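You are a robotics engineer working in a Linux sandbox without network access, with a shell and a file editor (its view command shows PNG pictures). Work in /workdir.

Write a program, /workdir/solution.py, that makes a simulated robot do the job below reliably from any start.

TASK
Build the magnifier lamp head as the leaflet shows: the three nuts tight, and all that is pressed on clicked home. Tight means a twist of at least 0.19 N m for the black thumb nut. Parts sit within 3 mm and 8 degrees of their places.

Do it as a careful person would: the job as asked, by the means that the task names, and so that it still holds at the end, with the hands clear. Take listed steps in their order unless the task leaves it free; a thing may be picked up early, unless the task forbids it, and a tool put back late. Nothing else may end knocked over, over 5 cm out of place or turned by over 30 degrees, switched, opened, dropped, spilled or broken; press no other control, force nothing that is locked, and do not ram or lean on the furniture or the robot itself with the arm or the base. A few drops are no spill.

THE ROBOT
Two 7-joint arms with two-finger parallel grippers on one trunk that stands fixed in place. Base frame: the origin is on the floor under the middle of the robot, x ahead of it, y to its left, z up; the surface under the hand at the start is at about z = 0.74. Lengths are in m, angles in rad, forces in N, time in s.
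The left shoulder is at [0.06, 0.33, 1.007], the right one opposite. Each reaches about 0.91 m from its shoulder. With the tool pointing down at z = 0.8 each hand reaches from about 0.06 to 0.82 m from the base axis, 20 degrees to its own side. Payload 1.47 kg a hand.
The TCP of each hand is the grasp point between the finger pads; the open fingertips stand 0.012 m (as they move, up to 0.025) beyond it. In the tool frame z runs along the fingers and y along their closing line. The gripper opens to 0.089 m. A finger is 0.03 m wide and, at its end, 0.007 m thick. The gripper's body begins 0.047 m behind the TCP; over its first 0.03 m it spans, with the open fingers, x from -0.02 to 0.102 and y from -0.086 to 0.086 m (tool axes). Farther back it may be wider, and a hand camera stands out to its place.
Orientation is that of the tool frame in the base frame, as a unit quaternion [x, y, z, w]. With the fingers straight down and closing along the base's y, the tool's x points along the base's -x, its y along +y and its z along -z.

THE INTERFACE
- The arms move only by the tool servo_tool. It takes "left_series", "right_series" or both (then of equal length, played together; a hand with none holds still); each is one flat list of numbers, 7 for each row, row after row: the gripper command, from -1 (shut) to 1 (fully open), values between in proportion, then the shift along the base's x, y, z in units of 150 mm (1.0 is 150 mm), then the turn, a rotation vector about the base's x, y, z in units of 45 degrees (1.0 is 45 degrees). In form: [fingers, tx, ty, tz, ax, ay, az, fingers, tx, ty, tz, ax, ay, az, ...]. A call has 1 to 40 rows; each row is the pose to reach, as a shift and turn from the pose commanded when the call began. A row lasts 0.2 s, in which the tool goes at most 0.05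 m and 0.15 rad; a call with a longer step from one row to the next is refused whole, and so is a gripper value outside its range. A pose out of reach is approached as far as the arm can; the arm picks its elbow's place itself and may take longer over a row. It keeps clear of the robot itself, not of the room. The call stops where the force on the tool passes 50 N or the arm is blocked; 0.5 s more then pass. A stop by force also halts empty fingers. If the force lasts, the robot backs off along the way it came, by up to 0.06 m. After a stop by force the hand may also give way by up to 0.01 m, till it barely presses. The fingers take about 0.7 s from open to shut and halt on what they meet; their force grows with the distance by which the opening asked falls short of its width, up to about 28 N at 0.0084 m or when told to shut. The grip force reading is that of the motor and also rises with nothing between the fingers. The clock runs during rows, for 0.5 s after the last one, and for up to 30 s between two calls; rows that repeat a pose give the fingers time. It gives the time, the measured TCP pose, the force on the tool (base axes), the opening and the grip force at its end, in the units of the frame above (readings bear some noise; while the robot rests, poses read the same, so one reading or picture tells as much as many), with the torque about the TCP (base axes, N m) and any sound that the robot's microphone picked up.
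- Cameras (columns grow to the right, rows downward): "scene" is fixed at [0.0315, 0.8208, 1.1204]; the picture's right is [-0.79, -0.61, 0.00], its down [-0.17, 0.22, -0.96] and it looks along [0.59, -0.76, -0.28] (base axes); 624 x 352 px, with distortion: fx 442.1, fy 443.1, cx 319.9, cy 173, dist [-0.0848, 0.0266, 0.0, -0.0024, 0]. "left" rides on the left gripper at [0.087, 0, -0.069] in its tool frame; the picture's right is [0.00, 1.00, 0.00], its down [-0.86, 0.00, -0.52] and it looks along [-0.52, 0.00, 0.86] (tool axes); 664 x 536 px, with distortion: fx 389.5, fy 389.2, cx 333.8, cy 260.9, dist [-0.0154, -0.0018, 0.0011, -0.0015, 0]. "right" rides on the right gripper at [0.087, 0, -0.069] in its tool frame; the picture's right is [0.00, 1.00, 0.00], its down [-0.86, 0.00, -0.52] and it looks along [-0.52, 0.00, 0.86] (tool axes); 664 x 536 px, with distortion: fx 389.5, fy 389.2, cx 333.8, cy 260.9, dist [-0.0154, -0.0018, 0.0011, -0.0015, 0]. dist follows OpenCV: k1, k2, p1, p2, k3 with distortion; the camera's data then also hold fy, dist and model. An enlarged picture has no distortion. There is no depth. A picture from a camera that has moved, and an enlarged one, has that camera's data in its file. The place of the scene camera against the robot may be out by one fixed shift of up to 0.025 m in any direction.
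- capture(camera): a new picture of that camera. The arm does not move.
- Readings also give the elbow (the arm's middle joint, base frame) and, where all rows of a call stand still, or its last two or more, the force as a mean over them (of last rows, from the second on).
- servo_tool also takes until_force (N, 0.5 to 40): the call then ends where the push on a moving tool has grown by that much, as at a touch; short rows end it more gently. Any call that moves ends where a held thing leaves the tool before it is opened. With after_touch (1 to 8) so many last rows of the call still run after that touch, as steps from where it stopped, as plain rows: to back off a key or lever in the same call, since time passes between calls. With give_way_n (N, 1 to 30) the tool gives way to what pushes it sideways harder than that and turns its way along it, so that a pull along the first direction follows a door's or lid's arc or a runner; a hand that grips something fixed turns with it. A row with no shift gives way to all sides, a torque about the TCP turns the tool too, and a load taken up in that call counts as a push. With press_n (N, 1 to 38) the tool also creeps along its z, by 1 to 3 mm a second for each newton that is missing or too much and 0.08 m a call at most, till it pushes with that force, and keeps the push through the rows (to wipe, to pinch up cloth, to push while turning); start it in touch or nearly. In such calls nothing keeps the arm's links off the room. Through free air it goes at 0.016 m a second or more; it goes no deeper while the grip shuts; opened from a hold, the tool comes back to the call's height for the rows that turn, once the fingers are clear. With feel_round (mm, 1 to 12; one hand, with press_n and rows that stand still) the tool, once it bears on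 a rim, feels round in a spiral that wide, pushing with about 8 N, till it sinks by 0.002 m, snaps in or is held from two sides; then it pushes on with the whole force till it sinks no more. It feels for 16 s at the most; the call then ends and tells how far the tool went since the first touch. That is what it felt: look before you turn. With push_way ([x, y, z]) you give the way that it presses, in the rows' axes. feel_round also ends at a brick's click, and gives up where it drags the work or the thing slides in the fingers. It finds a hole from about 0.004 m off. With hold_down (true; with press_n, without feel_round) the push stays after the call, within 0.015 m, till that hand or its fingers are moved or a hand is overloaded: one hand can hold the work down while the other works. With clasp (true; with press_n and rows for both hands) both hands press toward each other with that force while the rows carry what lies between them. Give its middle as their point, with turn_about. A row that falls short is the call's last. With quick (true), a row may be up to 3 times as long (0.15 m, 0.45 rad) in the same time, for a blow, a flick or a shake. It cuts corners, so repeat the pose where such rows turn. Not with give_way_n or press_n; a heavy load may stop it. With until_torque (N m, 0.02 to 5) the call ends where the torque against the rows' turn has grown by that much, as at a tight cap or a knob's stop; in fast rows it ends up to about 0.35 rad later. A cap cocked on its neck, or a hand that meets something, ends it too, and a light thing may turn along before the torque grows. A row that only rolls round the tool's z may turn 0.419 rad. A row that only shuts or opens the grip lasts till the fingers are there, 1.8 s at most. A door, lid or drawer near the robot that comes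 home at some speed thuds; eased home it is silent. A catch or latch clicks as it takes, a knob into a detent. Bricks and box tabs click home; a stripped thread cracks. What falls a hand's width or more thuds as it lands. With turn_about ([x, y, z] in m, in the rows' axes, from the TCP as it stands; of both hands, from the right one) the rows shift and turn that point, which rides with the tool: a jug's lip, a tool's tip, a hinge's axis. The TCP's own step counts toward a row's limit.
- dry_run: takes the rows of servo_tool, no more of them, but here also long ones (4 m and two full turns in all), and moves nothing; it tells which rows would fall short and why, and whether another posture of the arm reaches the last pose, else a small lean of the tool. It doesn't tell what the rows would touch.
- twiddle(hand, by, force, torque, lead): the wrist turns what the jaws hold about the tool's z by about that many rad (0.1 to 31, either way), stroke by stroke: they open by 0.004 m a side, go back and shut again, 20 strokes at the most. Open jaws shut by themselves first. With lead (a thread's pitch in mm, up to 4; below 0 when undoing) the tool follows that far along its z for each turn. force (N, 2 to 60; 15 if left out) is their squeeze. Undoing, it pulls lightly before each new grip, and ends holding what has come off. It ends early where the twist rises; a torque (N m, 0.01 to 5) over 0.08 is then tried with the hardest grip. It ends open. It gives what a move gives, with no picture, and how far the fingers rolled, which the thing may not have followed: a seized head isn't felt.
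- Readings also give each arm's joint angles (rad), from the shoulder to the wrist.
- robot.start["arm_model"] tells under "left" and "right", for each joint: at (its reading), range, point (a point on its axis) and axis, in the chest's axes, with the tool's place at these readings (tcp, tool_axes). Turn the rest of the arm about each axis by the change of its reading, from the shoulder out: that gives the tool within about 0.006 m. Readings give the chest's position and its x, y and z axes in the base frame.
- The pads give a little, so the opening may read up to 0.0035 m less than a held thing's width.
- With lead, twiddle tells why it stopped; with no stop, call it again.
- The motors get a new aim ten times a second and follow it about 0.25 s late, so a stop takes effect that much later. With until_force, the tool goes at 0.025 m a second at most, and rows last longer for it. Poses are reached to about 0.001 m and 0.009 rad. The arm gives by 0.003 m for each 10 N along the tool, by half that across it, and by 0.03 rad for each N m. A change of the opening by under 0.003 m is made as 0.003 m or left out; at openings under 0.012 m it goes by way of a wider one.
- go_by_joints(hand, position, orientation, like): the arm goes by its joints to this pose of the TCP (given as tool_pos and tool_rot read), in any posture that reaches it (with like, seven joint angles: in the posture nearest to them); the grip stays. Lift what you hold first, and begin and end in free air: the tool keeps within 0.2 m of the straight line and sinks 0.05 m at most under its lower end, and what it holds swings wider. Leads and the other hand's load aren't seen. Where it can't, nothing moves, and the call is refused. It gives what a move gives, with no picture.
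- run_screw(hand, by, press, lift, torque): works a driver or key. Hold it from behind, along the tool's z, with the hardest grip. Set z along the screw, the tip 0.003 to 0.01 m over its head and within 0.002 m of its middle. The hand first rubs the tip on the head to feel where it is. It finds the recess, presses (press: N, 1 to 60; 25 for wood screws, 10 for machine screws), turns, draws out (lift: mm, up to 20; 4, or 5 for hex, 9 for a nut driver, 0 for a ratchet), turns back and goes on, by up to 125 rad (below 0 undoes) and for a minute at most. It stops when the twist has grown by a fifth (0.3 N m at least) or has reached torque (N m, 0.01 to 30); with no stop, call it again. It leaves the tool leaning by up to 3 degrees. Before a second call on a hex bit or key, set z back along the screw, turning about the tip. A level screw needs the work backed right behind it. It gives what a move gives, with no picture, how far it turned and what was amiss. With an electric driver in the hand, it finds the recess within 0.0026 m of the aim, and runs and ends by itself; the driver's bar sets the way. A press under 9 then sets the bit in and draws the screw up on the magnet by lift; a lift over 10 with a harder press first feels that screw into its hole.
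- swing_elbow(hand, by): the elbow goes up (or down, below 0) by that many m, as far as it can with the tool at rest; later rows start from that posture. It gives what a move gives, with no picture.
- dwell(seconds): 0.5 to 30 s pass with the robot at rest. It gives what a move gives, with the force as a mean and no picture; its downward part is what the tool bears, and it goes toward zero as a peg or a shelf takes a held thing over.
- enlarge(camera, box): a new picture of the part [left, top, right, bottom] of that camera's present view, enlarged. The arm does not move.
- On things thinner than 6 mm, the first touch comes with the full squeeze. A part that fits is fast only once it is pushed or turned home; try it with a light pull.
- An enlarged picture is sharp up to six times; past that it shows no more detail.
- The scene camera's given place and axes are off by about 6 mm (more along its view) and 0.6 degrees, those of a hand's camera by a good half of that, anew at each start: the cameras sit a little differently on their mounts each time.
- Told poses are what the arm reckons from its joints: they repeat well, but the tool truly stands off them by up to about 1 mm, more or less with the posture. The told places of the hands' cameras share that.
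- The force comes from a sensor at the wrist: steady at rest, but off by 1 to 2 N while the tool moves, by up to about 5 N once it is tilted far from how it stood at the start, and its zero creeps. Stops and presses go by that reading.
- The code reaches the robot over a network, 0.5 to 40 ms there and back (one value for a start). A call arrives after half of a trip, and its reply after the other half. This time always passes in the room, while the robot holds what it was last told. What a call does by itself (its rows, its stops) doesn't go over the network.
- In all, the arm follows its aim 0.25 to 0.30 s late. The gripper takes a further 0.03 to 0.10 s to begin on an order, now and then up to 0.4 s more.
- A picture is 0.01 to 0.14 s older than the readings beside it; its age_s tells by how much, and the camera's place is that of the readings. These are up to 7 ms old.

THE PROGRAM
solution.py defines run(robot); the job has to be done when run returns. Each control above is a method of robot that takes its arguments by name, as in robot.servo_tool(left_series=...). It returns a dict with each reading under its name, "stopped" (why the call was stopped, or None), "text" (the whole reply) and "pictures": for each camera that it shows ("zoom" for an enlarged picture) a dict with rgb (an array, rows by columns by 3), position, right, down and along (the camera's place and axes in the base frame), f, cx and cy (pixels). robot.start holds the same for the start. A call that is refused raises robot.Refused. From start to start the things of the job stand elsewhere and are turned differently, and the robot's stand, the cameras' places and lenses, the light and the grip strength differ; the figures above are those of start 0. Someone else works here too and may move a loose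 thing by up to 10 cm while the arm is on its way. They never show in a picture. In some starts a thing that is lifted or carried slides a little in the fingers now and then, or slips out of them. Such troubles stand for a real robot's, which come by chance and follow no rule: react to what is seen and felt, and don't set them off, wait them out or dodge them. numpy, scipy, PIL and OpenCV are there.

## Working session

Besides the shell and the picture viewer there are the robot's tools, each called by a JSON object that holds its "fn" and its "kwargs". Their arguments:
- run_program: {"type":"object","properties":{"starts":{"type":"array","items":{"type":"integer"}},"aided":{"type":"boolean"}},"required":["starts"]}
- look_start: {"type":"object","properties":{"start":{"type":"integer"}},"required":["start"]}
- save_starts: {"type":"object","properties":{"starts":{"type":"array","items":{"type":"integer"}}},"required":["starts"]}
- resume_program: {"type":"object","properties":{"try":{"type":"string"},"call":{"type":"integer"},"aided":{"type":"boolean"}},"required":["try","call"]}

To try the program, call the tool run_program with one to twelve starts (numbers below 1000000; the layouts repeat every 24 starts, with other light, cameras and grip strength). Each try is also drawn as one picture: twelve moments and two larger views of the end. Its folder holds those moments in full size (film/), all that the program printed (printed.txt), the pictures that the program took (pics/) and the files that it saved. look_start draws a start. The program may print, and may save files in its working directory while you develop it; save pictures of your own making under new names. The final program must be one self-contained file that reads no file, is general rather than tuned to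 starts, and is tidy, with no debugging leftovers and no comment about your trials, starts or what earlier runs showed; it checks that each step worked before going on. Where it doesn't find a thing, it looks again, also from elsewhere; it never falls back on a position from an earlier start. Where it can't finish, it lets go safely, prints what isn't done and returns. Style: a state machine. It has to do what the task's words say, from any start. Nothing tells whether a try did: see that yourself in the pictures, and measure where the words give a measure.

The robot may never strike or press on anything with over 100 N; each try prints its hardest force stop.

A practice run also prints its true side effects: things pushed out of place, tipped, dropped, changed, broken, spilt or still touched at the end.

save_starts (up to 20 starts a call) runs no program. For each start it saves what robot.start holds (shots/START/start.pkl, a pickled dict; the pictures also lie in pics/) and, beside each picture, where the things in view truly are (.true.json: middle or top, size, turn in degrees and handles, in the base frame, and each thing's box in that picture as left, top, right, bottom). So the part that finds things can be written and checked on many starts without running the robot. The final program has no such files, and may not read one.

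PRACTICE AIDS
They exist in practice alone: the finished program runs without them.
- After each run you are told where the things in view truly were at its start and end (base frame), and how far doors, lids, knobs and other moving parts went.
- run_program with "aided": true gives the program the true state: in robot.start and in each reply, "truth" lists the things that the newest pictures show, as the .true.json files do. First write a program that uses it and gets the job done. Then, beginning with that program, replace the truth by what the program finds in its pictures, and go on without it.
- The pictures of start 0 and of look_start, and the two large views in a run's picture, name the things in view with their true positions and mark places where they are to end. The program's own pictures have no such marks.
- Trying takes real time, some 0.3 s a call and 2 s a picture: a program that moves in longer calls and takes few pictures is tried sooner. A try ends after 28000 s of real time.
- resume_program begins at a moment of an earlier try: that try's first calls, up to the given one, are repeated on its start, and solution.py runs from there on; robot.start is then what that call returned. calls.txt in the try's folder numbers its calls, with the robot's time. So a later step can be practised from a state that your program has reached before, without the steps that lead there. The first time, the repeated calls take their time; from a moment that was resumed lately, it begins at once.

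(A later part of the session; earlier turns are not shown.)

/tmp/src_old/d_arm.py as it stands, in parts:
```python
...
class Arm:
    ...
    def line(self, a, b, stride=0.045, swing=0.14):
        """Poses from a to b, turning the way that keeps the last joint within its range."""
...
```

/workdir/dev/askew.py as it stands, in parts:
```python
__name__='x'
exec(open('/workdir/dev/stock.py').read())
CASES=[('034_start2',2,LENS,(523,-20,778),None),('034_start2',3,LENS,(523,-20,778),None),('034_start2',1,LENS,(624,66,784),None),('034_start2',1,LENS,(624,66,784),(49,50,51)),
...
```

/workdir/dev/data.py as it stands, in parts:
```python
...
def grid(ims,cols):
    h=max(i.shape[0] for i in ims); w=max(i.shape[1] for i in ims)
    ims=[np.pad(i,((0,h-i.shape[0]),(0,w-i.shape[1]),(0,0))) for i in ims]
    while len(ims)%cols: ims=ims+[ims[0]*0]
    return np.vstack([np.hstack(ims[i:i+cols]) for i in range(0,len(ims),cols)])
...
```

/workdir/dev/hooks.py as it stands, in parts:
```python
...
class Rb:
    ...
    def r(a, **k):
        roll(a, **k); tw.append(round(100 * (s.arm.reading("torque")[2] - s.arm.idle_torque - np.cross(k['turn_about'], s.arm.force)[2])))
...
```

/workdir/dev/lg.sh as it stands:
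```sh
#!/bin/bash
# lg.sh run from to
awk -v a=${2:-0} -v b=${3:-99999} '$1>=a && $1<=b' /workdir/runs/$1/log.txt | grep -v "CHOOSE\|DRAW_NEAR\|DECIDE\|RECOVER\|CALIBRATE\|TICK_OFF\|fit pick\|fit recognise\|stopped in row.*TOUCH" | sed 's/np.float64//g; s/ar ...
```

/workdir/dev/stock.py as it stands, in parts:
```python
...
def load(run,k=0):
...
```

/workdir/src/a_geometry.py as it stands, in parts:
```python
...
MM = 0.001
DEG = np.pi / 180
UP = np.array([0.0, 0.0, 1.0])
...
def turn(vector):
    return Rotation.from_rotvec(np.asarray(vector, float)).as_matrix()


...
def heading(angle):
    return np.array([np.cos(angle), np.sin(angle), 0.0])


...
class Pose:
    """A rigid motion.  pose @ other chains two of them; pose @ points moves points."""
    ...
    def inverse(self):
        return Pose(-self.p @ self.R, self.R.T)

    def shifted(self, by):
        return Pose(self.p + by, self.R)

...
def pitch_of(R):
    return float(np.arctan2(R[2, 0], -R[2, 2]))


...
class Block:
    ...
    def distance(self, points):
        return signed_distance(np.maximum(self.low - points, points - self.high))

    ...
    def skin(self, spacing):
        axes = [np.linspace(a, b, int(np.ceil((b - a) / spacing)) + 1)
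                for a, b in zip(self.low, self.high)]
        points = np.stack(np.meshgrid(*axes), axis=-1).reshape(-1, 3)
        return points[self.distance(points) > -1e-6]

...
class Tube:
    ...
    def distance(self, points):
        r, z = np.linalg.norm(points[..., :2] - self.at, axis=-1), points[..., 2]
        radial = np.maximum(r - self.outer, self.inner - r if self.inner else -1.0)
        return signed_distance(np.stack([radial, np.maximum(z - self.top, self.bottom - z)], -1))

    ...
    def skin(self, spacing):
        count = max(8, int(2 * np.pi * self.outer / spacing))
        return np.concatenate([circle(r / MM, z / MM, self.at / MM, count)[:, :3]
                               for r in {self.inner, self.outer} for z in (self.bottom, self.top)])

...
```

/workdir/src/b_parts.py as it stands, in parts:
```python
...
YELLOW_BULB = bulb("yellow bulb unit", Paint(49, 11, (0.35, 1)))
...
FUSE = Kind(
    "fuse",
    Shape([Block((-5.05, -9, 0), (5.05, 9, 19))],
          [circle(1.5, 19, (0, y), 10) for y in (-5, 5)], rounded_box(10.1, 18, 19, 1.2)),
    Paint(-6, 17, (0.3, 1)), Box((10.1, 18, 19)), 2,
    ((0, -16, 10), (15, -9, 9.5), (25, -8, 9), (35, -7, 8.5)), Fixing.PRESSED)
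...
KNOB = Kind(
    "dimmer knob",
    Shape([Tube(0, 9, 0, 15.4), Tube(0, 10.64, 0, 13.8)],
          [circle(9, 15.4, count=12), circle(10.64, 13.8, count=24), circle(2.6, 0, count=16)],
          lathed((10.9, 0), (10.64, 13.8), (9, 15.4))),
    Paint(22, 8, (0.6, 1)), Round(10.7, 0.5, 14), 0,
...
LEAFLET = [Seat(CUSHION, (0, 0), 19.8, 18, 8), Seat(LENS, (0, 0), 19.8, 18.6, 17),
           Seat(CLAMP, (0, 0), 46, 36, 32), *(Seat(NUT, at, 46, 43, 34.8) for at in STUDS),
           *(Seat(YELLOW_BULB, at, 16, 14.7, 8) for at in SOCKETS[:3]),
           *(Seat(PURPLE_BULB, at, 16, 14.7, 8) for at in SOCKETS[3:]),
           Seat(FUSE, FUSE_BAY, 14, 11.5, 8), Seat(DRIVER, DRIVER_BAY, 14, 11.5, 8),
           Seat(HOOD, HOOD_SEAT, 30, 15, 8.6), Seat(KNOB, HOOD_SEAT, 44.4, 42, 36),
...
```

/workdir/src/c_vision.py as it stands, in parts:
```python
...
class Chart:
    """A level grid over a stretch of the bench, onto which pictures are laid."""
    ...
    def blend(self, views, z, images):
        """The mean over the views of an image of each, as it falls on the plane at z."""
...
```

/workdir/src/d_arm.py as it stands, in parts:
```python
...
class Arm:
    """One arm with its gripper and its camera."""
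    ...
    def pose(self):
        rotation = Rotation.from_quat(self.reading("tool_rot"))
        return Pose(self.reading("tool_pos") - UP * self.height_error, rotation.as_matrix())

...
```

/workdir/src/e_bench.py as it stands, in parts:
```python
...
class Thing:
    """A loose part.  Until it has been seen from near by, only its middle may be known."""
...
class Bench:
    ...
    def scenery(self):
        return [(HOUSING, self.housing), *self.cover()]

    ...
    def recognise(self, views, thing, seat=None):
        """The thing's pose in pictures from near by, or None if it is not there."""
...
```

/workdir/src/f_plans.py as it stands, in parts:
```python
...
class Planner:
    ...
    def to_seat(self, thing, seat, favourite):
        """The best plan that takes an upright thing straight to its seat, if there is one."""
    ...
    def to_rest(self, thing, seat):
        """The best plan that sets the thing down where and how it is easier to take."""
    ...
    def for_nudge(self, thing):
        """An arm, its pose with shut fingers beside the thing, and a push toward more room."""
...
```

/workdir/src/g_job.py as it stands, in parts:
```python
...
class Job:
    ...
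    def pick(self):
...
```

```bash
cd /workdir; dev/lg.sh 037_start4 130 600 200 | grep -v "#.*TOUCH" | head -70
```

```text
 140.9 recognise neck hood [26, 27, 28] (([769.1, 187.6, 768.3]), 0.4, (0.2)) was [768.7 188.2 768.8] TRUE [769. 187. 768.] T0 y-90.0 0.0s
 140.9 plan left merit 4.43 w 49 pick [764.7 187.6 785.2] pitch 15 twist 14 spin 0.0 rest None 0.1s
 140.9 PICK neck hood #106 l tw 108/115 e 1.12 [ 0.4 -0.3 0.3]
 158.3 ALIGN neck hood #118 l tw 12/15 e 1.18 [ 0.3 -0.1 0. ]
 160.5 FAULT drop neck hood 110 30
 164.8 TROUBLE the fingers hold 0.0 mm, not the neck hood
 164.8 SURVEY neck hood #124 l tw 25/26 e 1.23 [ 0.5 -0.1 -0. ]
 207.2 swing right [-0.098, -0.3241, 1.2592] 69 None
 213.0 stock [30, 31, 32, 33, 34, 35, 36, 37] cushio(740,-233) magnif(621,-222) clamp (729,-81) neck h(730,204) diffus(696,370) thumb (572,-300) thumb (560,-41) thumb (607,-126) thumb (520,54) yellow(
 213.0 INSPECT neck hood #156 l tw 3/-0 e 1.25 [ 0.2 0.2 -0.1]
 233.0 recognise neck hood [39, 40, 41] None was [749.3 108.3 777. ] TRUE [735. 199. 767.] T154 y-6.0 3.3s
 233.0 INSPECT neck hood #166 l tw -107/-115 e 1.12 [ 0.1 0.4 -0.4]
 245.2 recognise neck hood [42, 43, 44] (([730.9, 199.9, 777.1]), 26.1, (84.5)) was [729.8 203.9 769. ] TRUE [735. 199. 767.] T154 y-6.0 3.2s
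 245.2 plan left merit 3.80 w 49 pick [724. 205.1 792.2] pitch 15 twist -104 spin -180 rest None 0.1s
 245.2 PICK neck hood #177 l tw 109/115 e 1.15 [ 0.3 -0.3 0.2]
 255.9 swing left [0.251, 0.3179, 1.235] -115 None
 270.5 ALIGN neck hood #192 l tw -112/-104 e 1.23 [0. 0.2 0.4]
 274.7 FAULT drop neck hood 40 60
 278.9 TROUBLE the fingers hold 0.0 mm, not the neck hood
 278.9 SURVEY neck hood #198 l tw 12/25 e 1.22 [ 0.8 -0.5 0.3]
 299.7 swing left [-0.1001, 0.3371, 1.2581] -87 None
 324.4 stock [46, 47, 48, 49, 50, 51, 52, 53] cushio(740,-233) magnif(620,-223) clamp (732,-81) neck h(506,-320) diffus(696,370) thumb (572,-302) thumb (560,-41) thumb (607,-128) thumb (520,54) thumb 
 324.4 INSPECT neck hood #230 l tw 3/-0 e 1.25 [ 0.3 0.2 -0.1]
 344.8 recognise neck hood [55, 56, 57] None was [749.4 108.1 776.9] TRUE [637. 160. 781.] T171 y96.0 3.7s
 344.8 INSPECT neck hood #240 l tw -107/-115 e 1.12 [ 0.1 0.4 -0.4]
 362.6 recognise neck hood [58, 59, 60] None was [ 506.5 -320. 765.4] TRUE [637. 160. 781.] T171 y96.0 3.3s
 362.6 TROUBLE no neck hood is in sight
 367.7 SURVEY neck hood #253 r tw -116/-115 e 1.30 [-0.1 0.1 -0. ]
 382.7 swing right [0.214, -0.3279, 1.2619] -86 None
 410.4 stock [61, 62, 63, 64, 65, 66, 67, 68] cushio(740,-233) magnif(621,-223) clamp (732,-81) neck h(743,112) diffus(696,370) thumb (560,-41) thumb (571,-300) thumb (607,-129) thumb (604,4) thumb (5
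 410.4 INSPECT neck hood #284 l tw 6/0 e 1.25 [ 0.1 0.3 -0.1]
 429.3 recognise neck hood [70, 71, 72] None was [749.4 108. 777. ] TRUE [637. 160. 781.] T171 y96.0 3.9s
 429.3 INSPECT neck hood #294 l tw -106/-115 e 1.11 [ 0.1 0.5 -0.5]
 441.3 recognise neck hood [73, 74, 75] None was [743.1 112.4 766.9] TRUE [637. 160. 781.] T171 y96.0 4.0s
 441.3 TROUBLE no neck hood is in sight
 447.0 SURVEY neck hood #306 l tw 112/115 e 1.14 [ 0.4 -0.1 0.1]
 485.9 swing right [-0.079, -0.2779, 1.2651] 63 None
 491.7 stock [76, 77, 78, 79, 80, 81, 82, 83] cushio(740,-233) magnif(620,-223) clamp (728,-81) neck h(636,161) diffus(696,370) thumb (571,-300) thumb (560,-41) thumb (605,-128) thumb (521,51) thumb (
 491.7 INSPECT neck hood #338 l tw 9/-0 e 1.24 [ 0. 0.5 -0.2]
 511.8 recognise neck hood [85, 86, 87] None was [749.4 107.7 776.6] TRUE [637. 160. 781.] T171 y96.0 3.7s
 511.8 INSPECT neck hood #348 l tw -103/-115 e 1.11 [ 0. 0.6 -0.6]
 516.7 swing left [0.26, 0.318, 1.2271] -106 None
 525.3 fit refit [88, 89, 90] 524/646 moved [0.2 0.1 0.6] [-0. 0.1 0.1] at [606.2 107.3 750.4]
 525.3 recognise neck hood [88, 89, 90] (([636.3, 158.5, 791.2]), 9.1, (5.7)) was [635.6 161.1 766.8] TRUE [637. 160. 781.] T171 y96.0 3.7s
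 525.3 plan left merit 4.52 w 49 pick [630.9 155.6 807.6] pitch 19 twist 36 spin 0.0 rest None 0.1s
 525.3 PICK neck hood #360 l tw 108/115 e 1.23 [ 0.5 -0.3 0.2]
 548.9 ALIGN neck hood #376 l tw 42/36 e 1.26 [ 0.5 -0.2 -0.4]
 551.0 fit refit [92] 255/281 moved [-0.1 -0.3 0.2] [-0. 0. -0.1] at [606.1 107. 750.5]
 555.5 fit see_hold [93] 33/43 moved [ 0.3 -0. 0. ] [ 0.1 0.5 -0.2] 0.0s TRUE [749. 107. 796.] T179 y91.0 seen [749.1 107.1 806.8]
 555.5 fit refit [94] 1/1 moved [ 0.4 0.1 -0. ] [-0. 0. 0.] at [606.5 107.1 750.5]
 555.5 fit refit [94] 1/1 moved [ 0.4 0.1 -0. ] [-0. 0. -0.] at [606.5 107.1 750.5]
 555.5 INSERT neck hood #384 l tw 24/23 e 1.16 [ 0.3 -0. -0.1]
 573.0 touch 3 [744.5 107.7 808.7] [-1. -0.2 0.1] height 23.5
 575.4 touch 3 [744.2 107.5 808. ] [-0.8 -0.5 0. ] height 22.8
 577.6 touch 3 [744.5 107.4 808.4] [-1.5 -0.4 0.4] height 23.2
 577.6 #406 l {'press_n': 9} [742.9 107.4 804. ] F [-3.4, 0.2, 7.6] Tz 0.05 gap 0.0487 
 578.9 #407 l {'press_n': 17} [742.1 107.5 803.7] F [-0.6, -0.4, 14.6] Tz 0.04 gap 0.0487 
 582.7 pushed (9, 17) [742.5 107.3 803.4] [-0.9 0.2 4.2] False height 18.3
 587.1 TROUBLE the left hand is held up on its way
 587.1 FINISH neck hood #414 l tw 23/22 e 1.15 [ 0.3 -0. -0.1]
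```

```bash
cd /workdir; grep -n "FAULT" runs/037_start7/log.txt; awk '$1>=215' runs/037_start7/log.txt | grep "recognise \|plan\|TROUBLE\|stock\|DONE" | grep -v "fit rec" | sed 's/np.float64//g; s/array//g; s/  */ /g' | cut -c1-260 | head -40
```

```text
39:  238.2   FAULT drop yellow bulb unit 70 30
 243.0 TROUBLE the fingers hold 0.0 mm, not the yellow bulb unit
 287.9 stock [37, 38, 39, 40, 41, 42, 43, 44] cushio(747,-224) magnif(621,-224) clamp (687,-81) neck h(769,187) diffus(713,426) thumb (488,-84) thumb (576,-33) thumb (530,-204) thumb (521,51) thumb (518,159) thumb (605,5) yellow(506,411) yellow(648,239) yellow
 307.2 recognise yellow bulb unit [46, 47, 48] None was [678.1 149.6 767.4] TRUE [648. 239. 759.] T0 y52.0 0.2s
 319.6 recognise yellow bulb unit [49, 50, 51] (([647.4, 239.6, 759.1]), 0.0, (0.4)) was [648.4 238.5 755. ] TRUE [648. 239. 759.] T0 y52.0 0.5s
 319.6 plan left merit 4.08 w 18 pick [642.6 236.8 784. ] pitch 0 twist 39 spin 0.0 rest None 1.2s
 375.9 DONE yellow bulb unit [678.1 149.6 767.3] TRUE [679. 149. 767.] T0 y52.0
 386.0 recognise yellow bulb unit [57, 58, 59] (([505.2, 410.2, 759.2]), 0.3, (13.4)) was [505.9 411. 755. ] TRUE [506. 410. 759.] T0 y-29.0 0.5s
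 386.0 plan None 1.2s
 386.0 TROUBLE no hand can get to the seat of the yellow bulb unit
 438.4 stock [60, 61, 62, 63, 64, 65, 66, 67] cushio(747,-224) magnif(621,-223) clamp (686,-81) neck h(768,188) diffus(714,426) thumb (488,-84) thumb (530,-204) thumb (576,-33) thumb (521,51) thumb (518,159) thumb (606,6) yellow(506,411) yellow(633,11) purple(
 458.7 recognise yellow bulb unit [69, 70, 71] (([505.2, 410.1, 759.4]), 0.3, (12.8)) was [505.9 411. 755. ] TRUE [506. 410. 759.] T0 y-29.0 0.6s
 458.7 plan None 1.3s
 458.7 TROUBLE no hand can get to the seat of the yellow bulb unit
 507.8 stock [72, 73, 74, 75, 76, 77, 78, 79] cushio(747,-224) magnif(622,-224) clamp (687,-81) neck h(769,187) diffus(713,426) thumb (530,-204) thumb (486,-85) thumb (575,-37) thumb (519,53) thumb (600,5) thumb (609,209) yellow(506,411) yellow(630,9) yellow(6
 526.8 recognise yellow bulb unit [81, 82, 83] (([505.3, 410.2, 759.1]), 0.1, (11.4)) was [505.9 411. 755. ] TRUE [506. 410. 759.] T0 y-29.0 0.6s
 526.8 plan left merit 4.23 w 18 pick [510.8 409.8 784. ] pitch 0 twist -14 spin -15 rest None 1.6s
 574.0 DONE yellow bulb unit [532.6 149.5 767.2] TRUE [533. 149. 767.] T0 y-56.0
 584.7 recognise yellow bulb unit [89, 90, 91] None was [630.4 9. 755. ] TRUE [629. 25. 767.] T90 y55.0 0.0s
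 584.7 TROUBLE the yellow bulb unit is not where it was
 631.5 stock [92, 93, 94, 95, 96, 97, 98, 99] cushio(747,-224) magnif(621,-223) clamp (686,-81) neck h(769,187) diffus(714,426) thumb (488,-84) thumb (576,-33) thumb (530,-204) thumb (521,51) thumb (605,5) thumb (692,56) yellow(633,11) yellow(524,168) purple(4
 650.8 recognise yellow bulb unit [101, 102, 103] None was [523.9 168. 755. ] TRUE [533. 149. 767.] T0 y-56.0 0.0s
 661.0 recognise yellow bulb unit [104, 105, 106] (([629.3, 25.3, 766.9]), 88.3, (51.5)) was [633.4 10.5 755. ] TRUE [629. 25. 767.] T90 y55.0 0.6s
 671.8 recognise thumb nut [107, 108, 109] None was [604.9 4.5 755. ] TRUE [576. -33. 757.] T0 y179.0 0.0s
 671.8 plan None 0.0s
 671.8 plan None 3.2s
 671.8 TROUBLE no hand can take or push the yellow bulb unit
 721.8 stock [110, 111, 112, 113, 114, 115, 116, 117] cushio(747,-224) magnif(622,-224) clamp (687,-81) neck h(769,188) diffus(713,426) thumb (488,-85) thumb (530,-204) thumb (575,-36) thumb (519,54) thumb (602,5) thumb (609,209) thumb (695,155) yellow(630,9) 
 741.2 recognise yellow bulb unit [119, 120, 121] (([628.9, 25.5, 766.8]), 89.5, (54.1)) was [605.4 23.5 767.1] TRUE [629. 25. 767.] T90 y55.0 0.7s
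 751.9 recognise thumb nut [122, 123, 124] None was [601.9 4.5 755. ] TRUE [576. -33. 757.] T0 y179.0 0.0s
 762.0 recognise yellow bulb unit [125, 126, 127] (([629.3, 25.1, 767.1]), 89.2, (54.5)) was [630.4 9. 755. ] TRUE [629. 25. 767.] T90 y55.0 0.5s
 762.0 plan None 0.0s
 762.0 plan None 3.5s
 762.0 TROUBLE no hand can take or push the yellow bulb unit
 811.7 stock [128, 129, 130, 131, 132, 133, 134, 135] cushio(747,-224) magnif(622,-224) clamp (686,-81) neck h(769,187) diffus(714,426) thumb (488,-85) thumb (530,-204) thumb (575,-37) thumb (605,5) thumb (611,209) thumb (522,50) yellow(633,11) yellow(525,170)
 830.8 recognise yellow bulb unit [137, 138, 139] (([629.1, 25.2, 766.9]), 89.5, (55.7)) was [605.4 23.7 767.1] TRUE [629. 25. 767.] T90 y55.0 0.7s
 840.4 recognise thumb nut [140, 141, 142] None was [604.9 4.5 755. ] TRUE [576. -33. 757.] T0 y179.0 0.0s
 849.7 recognise yellow bulb unit [143, 144, 145] (([629.4, 25.2, 767. ]), 88.3, (56.0)) was [633.4 10.5 755. ] TRUE [629. 25. 767.] T90 y55.0 0.5s
 849.7 plan None 0.0s
 849.7 plan None 3.4s
 849.7 TROUBLE no hand can take or push the yellow bulb unit
```

```bash
cd /workdir; for s in 8 10; do awk '/FAULT/{f=1} f' runs/037_start$s/log.txt | grep "recognise \|plan\|TROUBLE\|dry\|FAULT" | grep -v "fit rec" | sed 's/np.float64//g; s/array//g; s/  */ /g' | cut -c1-200 | head -14; grep stock runs/037_start$s/log.txt | tail -1 | grep -o "housing.*"; done
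```

```text
 224.1 FAULT drop fuse 150 0
 229.0 TROUBLE the fingers hold 0.0 mm, not the fuse
 291.1 recognise fuse [43, 44, 45] None was [768.4 57.6 767.6] TRUE [836. 91. 750.] T31 y-91.0 0.2s
 300.2 recognise fuse [46, 47, 48] (([835.2, 91.4, 749.9]), 32.1, (1.0)) was [825.9 91.1 755. ] TRUE [836. 91. 750.] T31 y-91.0 0.9s
 300.2 plan None 0.0s
 300.2 plan None 0.1s
 300.2 TROUBLE no hand can take or push the fuse
 370.5 recognise fuse [58, 59, 60] None was [768.7 57.7 767.7] TRUE [836. 91. 750.] T31 y-91.0 0.2s
 381.8 recognise fuse [61, 62, 63] (([835.3, 91.5, 749.9]), 32.3, (-178.7)) was [825.9 91.1 755. ] TRUE [836. 91. 750.] T31 y-91.0 0.9s
 381.8 plan None 0.0s
 381.8 plan None 0.1s
 381.8 TROUBLE no hand can take or push the fuse
 447.1 recognise fuse [73, 74, 75] None was [768.5 57.7 767.4] TRUE [836. 91. 750.] T31 y-91.0 0.2s
 457.5 recognise fuse [76, 77, 78] (([835.2, 91.4, 749.8]), 31.2, (0.9)) was [825.9 92.6 755. ] TRUE [836. 91. 750.] T31 y-91.0 1.1s
housing [605.2  57.5 750.1] tilt 0.0 az 0 yaw 0.0 mat [650.9  57.9 750. ] [164.  398.8   0. ] 0.0 8.4s
 218.8 FAULT drop dimmer knob 153 0
 223.0 TROUBLE the fingers hold 0.0 mm, not the dimmer knob
 284.7 recognise dimmer knob [47, 48, 49] None was [749.7 57. 793.9] TRUE [825. 208. 750.] T90 y-83.0 0.2s
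 295.0 recognise dimmer knob [50, 51, 52] (([825.2, 208.5, 750.4]), 90.2, (-84.5)) was [824.8 208.2 755. ] TRUE [825. 208. 750.] T90 y-83.0 0.6s
 295.0 plan None 0.0s
 295.0 plan None 0.2s
 295.0 TROUBLE no hand can take or push the dimmer knob
 359.8 recognise dimmer knob [62, 63, 64] None was [749.6 57.2 793.6] TRUE [825. 208. 750.] T90 y-83.0 0.2s
 370.8 recognise dimmer knob [65, 66, 67] (([825. , 208.3, 750.7]), 90.3, (-85.6)) was [824.8 206.7 755. ] TRUE [825. 208. 750.] T90 y-83.0 0.6s
 370.8 plan None 0.0s
 370.8 plan None 0.2s
 396.9 recognise dimmer knob [68, 69, 70] (([827.6, 226.6, 750.6]), 89.6, (81.8)) was [824.8 230.3 751.4] TRUE [827. 227. 751.] T89 y-95.0 0.6s
 396.9 plan None 0.0s
 396.9 plan None 0.2s
housing [606.   57.  749.9] tilt 0.0 az 0 yaw -0.1 mat [651.3  57.2 750. ] [164.  399.5   0. ] 0.0 6.8s
```

```bash
cd /workdir; grep -H "left the tool" runs/*/log.txt runs/*/printed.txt 2>/dev/null | sed 's/stopped in//; s/; the commanded.*//; s/  */ /g' | cut -c1-190; echo; grep -H "fingers hold" runs/02[0-9]*/log.txt runs/03[0-3]*/log.txt runs/03[56]*/log.txt| sed 's/  */ /g' | cut -c1-120 | head -30; echo; cat runs/*/log.txt | grep -c " PICK "
```

```text
runs/018_start0/log.txt: 219.3 #179 r {} [ 504.9 -273.6 861.6] F [-0.2, 0.4, 0.1] Tz 0.0 gap 0.0 row 4 (right hand): the held thing left the tool
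runs/020_start0/log.txt: 494.8 #413 l {'until_torque': 0.1} [666.3 59.7 823.6] F [0.7, -0.1, 1.2] Tz -0.01 gap 0.0 row 10 (left hand): the held thing left the tool
runs/027_start0/log.txt: 272.9 #229 r {} [ 691.4 -142.4 862.2] F [-0.3, 0.0, 0.2] Tz 0.0 gap 0.0 row 4 (right hand): the held thing left the tool
runs/029_start0/log.txt: 284.5 #243 r {} [ 692.5 -142.7 862.4] F [0.1, 0.0, 0.5] Tz 0.0 gap 0.0 row 4 (right hand): the held thing left the tool
runs/029_start0/log.txt: 2932.9 #2365 l {} [606.3 151.6 862.3] F [-0.8, 0.0, -0.1] Tz -0.04 gap 0.0 row 6 (left hand): the held thing left the tool
runs/034_start3/log.txt: 274.7 #227 r {} [ 578.4 -173.9 862.4] F [0.1, -0.2, 0.1] Tz -0.01 gap 0.0 row 4 (right hand): the held thing left the tool
runs/037_start3/log.txt: 233.2 #188 r {} [ 579.8 -176.6 863.1] F [0.0, 0.0, -0.1] Tz -0.01 gap 0.0 row 4 (right hand): the held thing left the tool

runs/029_start0/log.txt: 2948.1 TROUBLE the fingers hold 0.0 mm, not the diffuser ring

360
```

```bash
cd /workdir; cat dev/show.py | head -30; python3 dev/show.py 037_start8 0.5 3 46 47 48; cp /tmp/a.png /tmp/a1.png; python3 dev/show.py 037_start10 0.5 3 50 51 52; cp /tmp/a.png /tmp/a2.png; python3 dev/show.py 037_start7 0.5 3 104 105 106; python3 -c "
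import cv2,numpy as np
cv2.imwrite('/tmp/a.png',np.vstack([cv2.imread(f) for f in ['/tmp/a1.png','/tmp/a2.png','/tmp/a.png']]))"
```

```text
# show.py run scale cols n1 n2 ... : views with their fits drawn (suffix r = raw)
exec(open('/workdir/dev/data.py').read())
V=views(sys.argv[1]); sc=float(sys.argv[2]); ims=[]
for a in sys.argv[4:]:
    n=int(a.rstrip('r')); v=V[n]; im=cv2.resize(v.rgb[...,::-1],None,fx=sc,fy=sc,interpolation=cv2.INTER_AREA)
    if not a.endswith('r'):
        last={}
        for m in range(max(0,n-3),n+1):
            for who,ns,name,p,R in V[m].d.get('fits',[]):
                if n in ns: last[name]=Pose(p,R)
        for name,p in last.items(): draw(v,SH[name],p,sc=sc,im=im)
    im=np.ascontiguousarray(im[::-1,::-1]); cv2.putText(im,f"{n} {v.d['state']}",(3,14),0,0.5,(0,255,255),1); ims.append(im)
cv2.imwrite('/tmp/a.png',grid(ims,int(sys.argv[3])))
```

View /tmp/a.png

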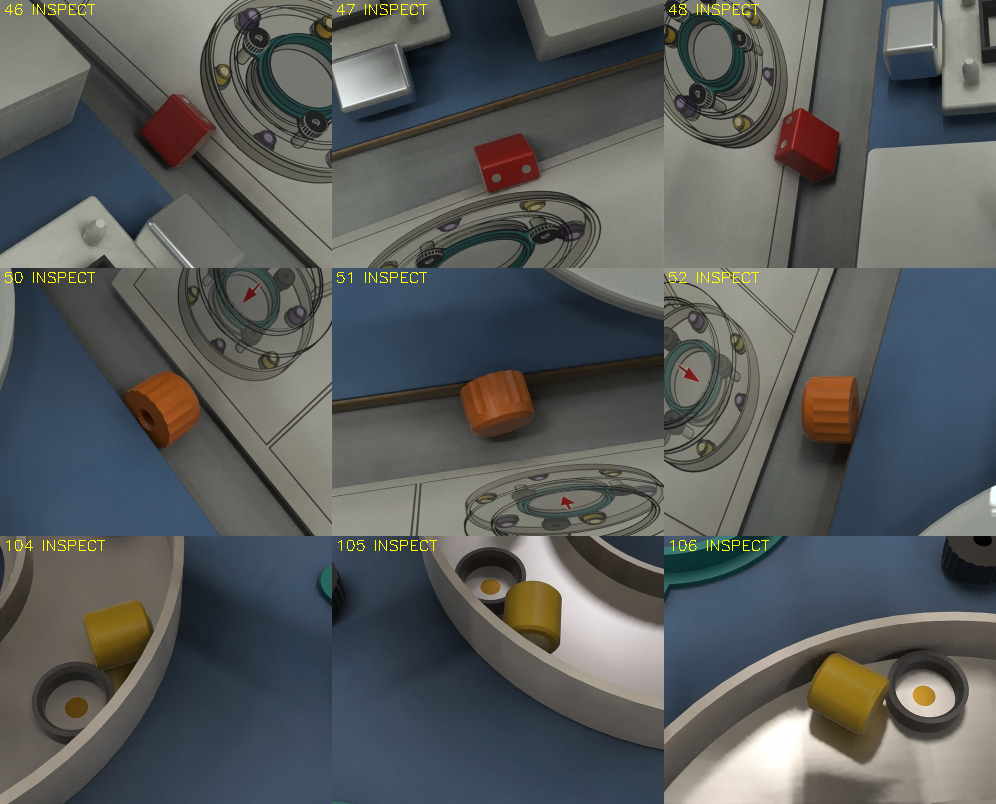

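```bash
cd /workdir; cat dev/data.py dev/stock.py; grep -n "^class Chart" -A75 src/c_vision.py | sed -n 1,50p; grep -n "^def candidates" -A40 src/c_vision.py
```

```text
import pickle,glob,sys,time,numpy as np,cv2,os
np.set_printoptions(precision=1,suppress=True,linewidth=190)
for f in sorted(glob.glob('/workdir/src/[a-z]_*.py')): exec(compile(open(f).read(),f,'exec'))
def views(run):
    V=pickle.load(open(sorted(glob.glob(f'/workdir/runs/{run}*/views.pkl'),key=len)[0],'rb'))
    class Lazy:
        def __len__(s): return len(V)
        def __getitem__(s,i):
            d=V[i]; v=View({**d['pic'],'rgb':cv2.imdecode(d['pic']['rgb'],1)},Camera(Pose(*d['mount']),Pose(*d['corr']),d['balance']),Pose(*d['tool']) if 'tool' in d else camera_pose(d['pic'])@Pose(*d['mount']).inverse(),d['gap']); v.d=d; return v
    return Lazy()
def draw(v,shape,pose,cover=(),sc=1.0,window=0.8e-3,im=None):
    if im is None: im=cv2.resize(v.rgb[...,::-1],None,fx=sc,fy=sc,interpolation=cv2.INTER_CUBIC)
    P,pl,seen=trace(v,shape,pose,window,cover); m=np.abs((pl*(P-v.camera.p)).sum(1))<window/2
    for u,s in zip((v.project(P)+0.5)*sc-0.5,seen&m): cv2.circle(im,(int(u[0]*16),int(u[1]*16)),20,(0,255,0) if s else (0,0,255),-1,cv2.LINE_AA,4)
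    return im
def grid(ims,cols):
    h=max(i.shape[0] for i in ims); w=max(i.shape[1] for i in ims)
    ims=[np.pad(i,((0,h-i.shape[0]),(0,w-i.shape[1]),(0,0))) for i in ims]
    while len(ims)%cols: ims=ims+[ims[0]*0]
    return np.vstack([np.hstack(ims[i:i+cols]) for i in range(0,len(ims),cols)])
SH={k.name:k.shape for k in KINDS}; SH['housing']=HOUSING
# stock.py run [k]: redo the k-th survey of a run offline
exec(open('/workdir/dev/data.py').read())
import re
def load(run,k=0):
    V=views(run); lines=open(sorted(glob.glob(f'/workdir/runs/{run}*/log.txt'),key=len)[0]).read().split('\n')
    idx=[i for i,l in enumerate(lines) if ' stock [' in l][k]; l=lines[idx]
    ns=eval(re.search(r'stock (\[.*?\])',l)[1]); f=lambda s:np.array(s.split(),float)
    m=re.search(r'housing \[(.*?)\] tilt.*yaw (\S+) mat \[(.*?)\] \[(.*?)\] (\S+)',l)
    b=Bench(level(f(m[1])*MM,float(m[2])*DEG)); b.lay_out(level(f(m[3])*MM,float(m[5])*DEG),*f(m[4])[:2])
    n=sum(' TICK_OFF ' in q for q in lines[:idx])
    for seat in LEAFLET[:n]: b.seated[seat]=seat.pose()
    return V,b,[V[i] for i in ns],n,l
if __name__=='__main__':
    for a in sys.argv[1:]:
        run,_,k=a.partition(':'); V,b,vs,n,l=load(run,int(k or 0)); t=time.time()
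        b.take_stock(vs,list(dict.fromkeys(s.kind for s in LEAFLET[n:])))
        print(a,n,f'{time.time()-t:.0f}s',' '.join(f"{th.kind.name[:4]}({th.middle[0]*1e3:.0f},{th.middle[1]*1e3:.0f}"+(f",{th.middle[2]*1e3:.0f},T{th.pose.tilt/DEG:.0f})" if th.known else ")") for th in b.things))
230:class Chart:
231-    """A level grid over a stretch of the bench, onto which pictures are laid."""
232-
233-    CELL = 1.5 * MM
234-
235-    def __init__(self, low, high):
236-        self.low = np.array(low[:2], float)
237-        self.x, self.y = np.meshgrid(*(np.arange(a, b, self.CELL) for a, b in zip(low, high)))
238-
239-    def points(self, z):
240-        return np.stack([self.x, self.y, np.full_like(self.x, z)], axis=-1)
241-
242-    def blend(self, views, z, images):
243-        """The mean over the views of an image of each, as it falls on the plane at z."""
244-        total, count = 0.0, 0.0
245-        for view, image in zip(views, images):
246-            pixels = view.project(self.points(z))
247-            shown = view.sample(view.unobstructed, pixels)
248-            total, count = total + view.sample(image, pixels) * shown, count + shown
249-        return total / np.maximum(count, 1)
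250-
251-    def grain(self, views, z):
252-        """Edges at the height z, as complex numbers whose angle is twice that of the edge."""
253-        total, count = 0.0, 0.0
254-        for view in views:
255-            pixels = view.project(self.points(z))
256-            shown = cv2.erode(view.sample(view.unobstructed, pixels), np.ones((3, 3)))
257-            tone = view.sample(view.tone, pixels)
258-            slope = cv2.Sobel(tone, cv2.CV_32F, 1, 0) + 1j * cv2.Sobel(tone, cv2.CV_32F, 0, 1)
259-            tensor = (slope ** 2).sum(axis=2)
260-            total, count = total - shown * tensor / (np.abs(tensor) + 8), count + shown
261-        return total / np.maximum(count, 1)
262-
263-    def peaks(self, score, least, spacing, most=6):
264-        score = np.where(score >= cv2.dilate(score, np.ones((7, 7))), score, -np.inf)
265-        for _ in range(most):
266-            index = np.unravel_index(score.argmax(), score.shape)
267-            if score[index] < least:
268-                return
269-            yield np.array([self.x[index], self.y[index]]), index
270-            score[np.hypot(self.x - self.x[index], self.y - self.y[index]) < spacing] = -np.inf
271-
272-    def search(self, views, shape, z, yaws=(0.0,)):
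273-        """Poses standing at z where the pictures show the shape's topmost edges, best first."""
274-        edges = shape.crest
275-        grain = self.grain(views, z + edges[0, 2])
276-        half = int(np.linalg.norm(edges[:, :2], axis=1).max() / self.CELL) + 4
277-        scores = []
278-        for yaw in yaws:
279-            cells = np.round((level(yaw=yaw) @ edges[:, :3])[:, :2] / self.CELL).astype(int) + half
355:def candidates(views, kind, centre, most=12):
356-    """Poses, with their tops in different directions, that fill the coloured patch in each view."""
357-    shape, middle = kind.shape, kind.shape.middle
358-    hull = shape.hull - middle
359-    spins = np.arange(12 if kind.symmetry else 1) * 15 * DEG
360-    attitudes = all_attitudes(np.array([turn(UP * spin) for spin in spins])).reshape(-1, 3, 3)
361-    ways = np.array([heading(angle)[:2] for angle in np.arange(20) * np.pi / 10])
362-    for margin in (9 * MM, 3 * MM):
363-        planes, levels = [], []
364-        for view in views:
365-            border = blob(view, kind.paint, centre, np.linalg.norm(hull, axis=1).max() + margin)
366-            if border is None:
367-                return []
368-            planes.append(view.planes(border[(border @ ways.T).argmax(axis=0)], ways))
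369-            levels.append(planes[-1] @ view.camera.p)
370-        planes = np.concatenate(planes)
371-        room = np.concatenate(levels) - ((planes @ attitudes) @ hull.T).max(axis=2)
372-        weights = np.ones_like(room)
373-        for scale in np.array([4, 2, 1, 1]) * MM:
374-            weighted = planes.T * weights[:, None]
375-            centres = np.linalg.solve(weighted @ planes + 1e-6 * np.eye(3),
376-                                      weighted @ room[..., None])[..., 0]
377-            weights = 1 / (1 + ((room - centres @ planes.T) / scale) ** 2)
378-        order = np.argsort(-weights.sum(axis=1))
379-        centre = centres[order[0]]
380-    poses = []
381-    while len(poses) < most and len(order):
382-        R = attitudes[order[0]]
383-        poses.append(Pose(centres[order[0]] - R @ middle, R))
384-        order = order[attitudes[order, :, 2] @ R[:, 2] < np.cos(28 * DEG)]
385-    return poses
386-
387-
388-def recognise_small(views, kind, centre, cover):
389-    """The fit of a small part near this point, in whatever attitude it lies."""
390-    def fitted(pose, windows=(2, 1.5, 1, 0.7, 0.7)):
391-        return fit(views, kind.shape, pose, (5, 5, 5, 17, 17, 17), windows, cover)
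392-
393-    fits = sorted(map(fitted, candidates(views, kind, centre)), key=lambda result: -result.merit)
394-    turns = [turn((angle * DEG, 0, 0)) for angle in (0, 180, *[90, -90] * bool(kind.symmetry))]
395-    pivots = [kind.shape.middle + UP * rise * MM for rise in (0, 2)]
```

```bash
cd /workdir; cat > /tmp/lf.py <<'EOF'
import sys; sys.argv=sys.argv[:1]
__name__='x'
exec(open('/workdir/dev/stock.py').read())
ims=[]
for run in ['037_start1','037_start3','037_start6','037_start12','029_start9','029_start5']:
    try: V,b,vs,n,l=load(run,0)
    except Exception as e: print(run,e); continue
    hx=b.mat[0].solids[0].high[0]; c=b.mat[1].p
    ch=Chart((c[0]+hx-0.02,c[1]-0.33),(c[0]+hx+0.07,c[1]+0.33))
    rgb=np.stack([ch.blend(vs,0.742,[v.rgb[...,k].astype(np.float32) for v in vs]) for k in (2,1,0)],-1)
    im=cv2.resize(np.clip(rgb*1.3,0,255).astype(np.uint8).transpose(1,0,2)[::-1,::-1],None,fx=2.2,fy=2.2,interpolation=cv2.INTER_CUBIC)
    for d in (0,10,20,30,40,50):
        y=int((70-d)/1.5*2.2); cv2.line(im,(0,y),(25,y),(0,255,255),1); cv2.line(im,(480,y),(490,y),(0,255,255),1); cv2.putText(im,str(d),(28,y+4),0,0.35,(0,255,255))
    ims.append(im)
cv2.imwrite('/tmp/a.png',grid(ims,1))
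EOF
python3 /tmp/lf.py
```

```text
(no output)
```

View /tmp/a.png

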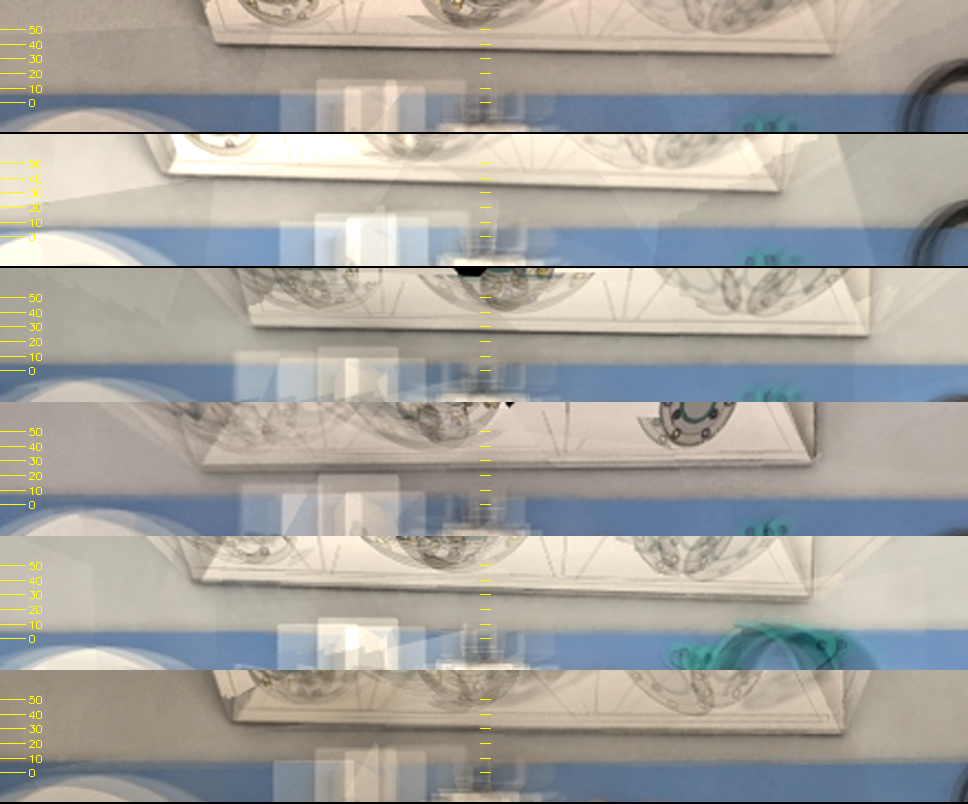

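```bash
cd /workdir; ls shots | head -30 | tr '\n' ' '; cat > dev/awk.py <<'EOF'
# offline planner on awkward resting places
import sys; ARGS=sys.argv[1:]; sys.argv=sys.argv[:1]
__name__='x'
exec(open('/workdir/dev/stock.py').read())
st=pickle.load(open('/workdir/shots/0/start.pkl','rb'))
arms=[Arm(None,s,dict(st)) for s in ('left','right')]
Arm.can_reach=lambda s,g:True
def case(run,k,ns,kind,near,seated):
    V,b,vs,n,l=load(run,k); b.seated={s:s.pose() for s in LEAFLET[:seated]}
    th=Thing(kind,Pose(np.array(near)*MM-kind.shape.middle),known=False); b.things=[th]
    th.pose=b.recognise([V[i] for i in ns],th); th.known=True
    return b,th
def tell(b,th,seat):
    pl=Planner(b,arms); t=time.time()
    p=pl.to_seat(th,seat,arms[0]) or pl.to_rest(th,seat)
    if p: return f"plan {p.arm.side} merit {p.merit:.2f} w {p.width*1e3:.0f} open {p.opening*1e3:.0f} pitch {pitch_of(p.pick.R)/DEG:.0f} rel {p.release_pitch/DEG:.0f} {time.time()-t:.1f}s"
    try: a,tool,push=pl.for_nudge(th); return f"nudge {a.side} {tool.p*1e3} tilt {180-tool.tilt/DEG:.0f} by {push*1e3} {time.time()-t:.1f}s"
    except Trouble as e: return f'NONE {time.time()-t:.1f}s'
if not ARGS:
  for c,seat in ((('037_start7',1,[104,105,106],YELLOW_BULB,(629,25,767),0),8),(('037_start7',1,[104,105,106],YELLOW_BULB,(629,25,767),7),7),(('037_start8',1,[46,47,48],FUSE,(835,91,750),12),12),(('037_start10',1,[50,51,52],KNOB,(825,208,750),15),15)):
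    b,th=case(*c); print(th.kind.name,th.middle*1e3,th.pose.R[:,2],tell(b,th,LEAFLET[seat]))
EOF
python3 dev/awk.py
```

```text
0 1 10 11 12 13 14 15 16 17 18 19 2 24 25 3 4 5 6 7 8 9 yellow bulb unit [629.1  25.4 766.9] [ 0.8 -0.6  0. ] NONE 2.9s
yellow bulb unit [629.1  25.4 766.9] [ 0.8 -0.6  0. ] NONE 3.4s
fuse [835.2  91.4 749.9] [ 0.5 -0.   0.8] NONE 0.4s
dimmer knob [825.2 208.5 750.4] [ 1.   0.1 -0. ] NONE 0.5s
```

```bash
cd /workdir; cat >> dev/awk.py <<'EOF'
def sample(rng,zone,idx):
    V,b,vs,n,l=BASE; b.seated={s:s.pose() for s in LEAFLET[:idx]}; kind=LEAFLET[idx].kind; sh=kind.shape; skin=sh.skin(3*MM)
    H=b.housing; hx=b.mat[0].solids[0].high[0]; mc=b.mat[1].p
    for _ in range(999):
        R=turn(UP*rng.uniform(0,7))@turn(np.array([(0,0,0),(180,0,0),(90,0,0),(0,90,0),(0,90,0),(0,90,0)][rng.integers(6)])*DEG)
        if zone=='channel': p=H@(heading(rng.uniform(0,7))*rng.uniform(60,90)*MM); z=0.758
        if zone=='well': p=H@(heading(rng.uniform(0,7))*rng.uniform(0,30)*MM); z=0.771
        if zone=='neck': p=H@(np.array([rng.uniform(105,200),rng.uniform(-60,60),0])*MM); z=0.75
        if zone=='outside': p=H@(heading(rng.uniform(0,7))*rng.uniform(110,130)*MM); z=0.75
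        if zone=='back': p=mc+(hx+rng.uniform(5,22)*MM,rng.uniform(-0.2,0.2),0); z=0.74
        if zone=='front': p=mc+(-hx-rng.uniform(5,16)*MM,rng.uniform(-0.3,0.3),0); z=0.74
        pose=Pose(p-R@sh.middle,R); pose=pose.shifted(UP*(z+0.4*MM-(pose@skin)[:,2].min()))
        def free(pose):
            P=pose@skin
            return min(s.distance(q.inverse()@P).min() for s,q in b.scenery()+[b.mat])>0 and P[:,0].max()<mc[0]+hx+0.03
        if not free(pose): continue
        way=heading(rng.uniform(0,7))
        for k in range(12):
            if not free(pose.shifted(way*MM)): break
            pose=pose.shifted(way*MM)
        th=Thing(kind,pose); b.things=[th]; return b,th
if ARGS:
    BASE=load('037_start8',0); N=int(ARGS[0])
    for zone in ARGS[1:]:
        rng=np.random.default_rng(1); out=[]; t0=time.time()
        for i in range(N):
            idx=rng.choice({'neck':[12,13,15],'back':[4,8,12,13,15]}.get(zone,[4,7,10,12,13,15])); b,th=sample(rng,zone,idx)
            try: r=tell(b,th,LEAFLET[idx])
            except Trouble as e: r='SEAT'
            out.append(r.split()[0])
            if r[0] in 'NS' and os.environ.get('V'): print('  ',th.kind.name,(b.housing.inverse()@th.middle)*1e3,th.pose.R[:,2],r)
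        print(zone,dict(collections.Counter(out)),f'{(time.time()-t0)/N:.1f}s each',flush=True)
EOF
(python3 dev/awk.py 24 channel neck back > /tmp/o1 &  python3 dev/awk.py 24 well outside front > /tmp/o2; wait); cat /tmp/o1 /tmp/o2
```

```text
channel {'NONE': 16, 'plan': 4, 'nudge': 4} 3.8s each
neck {'plan': 19, 'nudge': 4, 'NONE': 1} 0.7s each
back {'NONE': 20, 'nudge': 2, 'plan': 2} 0.6s each
well {'plan': 20, 'NONE': 4} 4.7s each
outside {'plan': 20, 'NONE': 4} 2.1s each
front {'plan': 23, 'NONE': 1} 0.5s each
```

```bash
cd /workdir; grep -n "^def fingers" -B6 -A16 src/*.py | cut -d- -f3- ; sed -n 225,259p src/a_geometry.py
```

```text
def tip_length(gap):
    """How far the fingertips stand beyond the TCP at this opening."""
    return np.sqrt(0.055 ** 2 - (gap / 2 - 0.00895) ** 2) - 0.03004


src/c_vision.py:12:def fingers(gap):
    half, tip = gap / 2 / MM, tip_length(gap) / MM
    return Shape([block for side in (1, -1) for block in (
        Block((-16, side * half, tip - 39), (16, side * (half + 7), tip)),
        Block((-8, side * (half + 7), tip - 39), (8, side * (half + 13), tip - 8)),
        Block((-18, side * max(half - 16, 0), -47), (18, side * (half + 32), tip - 39)))])


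def camera_pose(picture):
    axes = np.transpose([picture["right"], picture["down"], picture["along"]])
    return Pose(picture["position"], Rotation.from_matrix(axes).as_matrix())


@dataclass
class Camera:
    """A hand's camera: its told mount, the correction to that, and its white balance."""
    mount: Pose
class Shape:
    """Solids, the edges that show on them, and points whose hull gives their outline."""

    def __init__(self, solids, edges=(), hull=None):
        self.solids = solids
        self.edges = np.concatenate([np.zeros((0, 6)), *edges])
        self.hull = hull

    def distance(self, points):
        return np.min([solid.distance(points) for solid in self.solids], axis=0)

    def hides(self, points, eye):
        steps = eye - points
        starts = points + steps * (1 * MM / np.linalg.norm(steps, axis=1, keepdims=True))
        return np.any([solid.crossed(starts, steps) for solid in self.solids], axis=0)

    def skin(self, spacing):
        return np.concatenate([solid.skin(spacing) for solid in self.solids])

    def points(self):
        return self.skin(4 * MM) if self.hull is None else self.hull

    @property
    def crest(self):
        """The topmost edges."""
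        return self.edges[self.edges[:, 2] > self.edges[:, 2].max() - 0.5 * MM]

    def middle(self):
        return UP * self.skin(0.05)[:, 2].max() / 2

    def radius(self):
        return float(np.linalg.norm(self.skin(0.05) - self.middle, axis=1).max())
```

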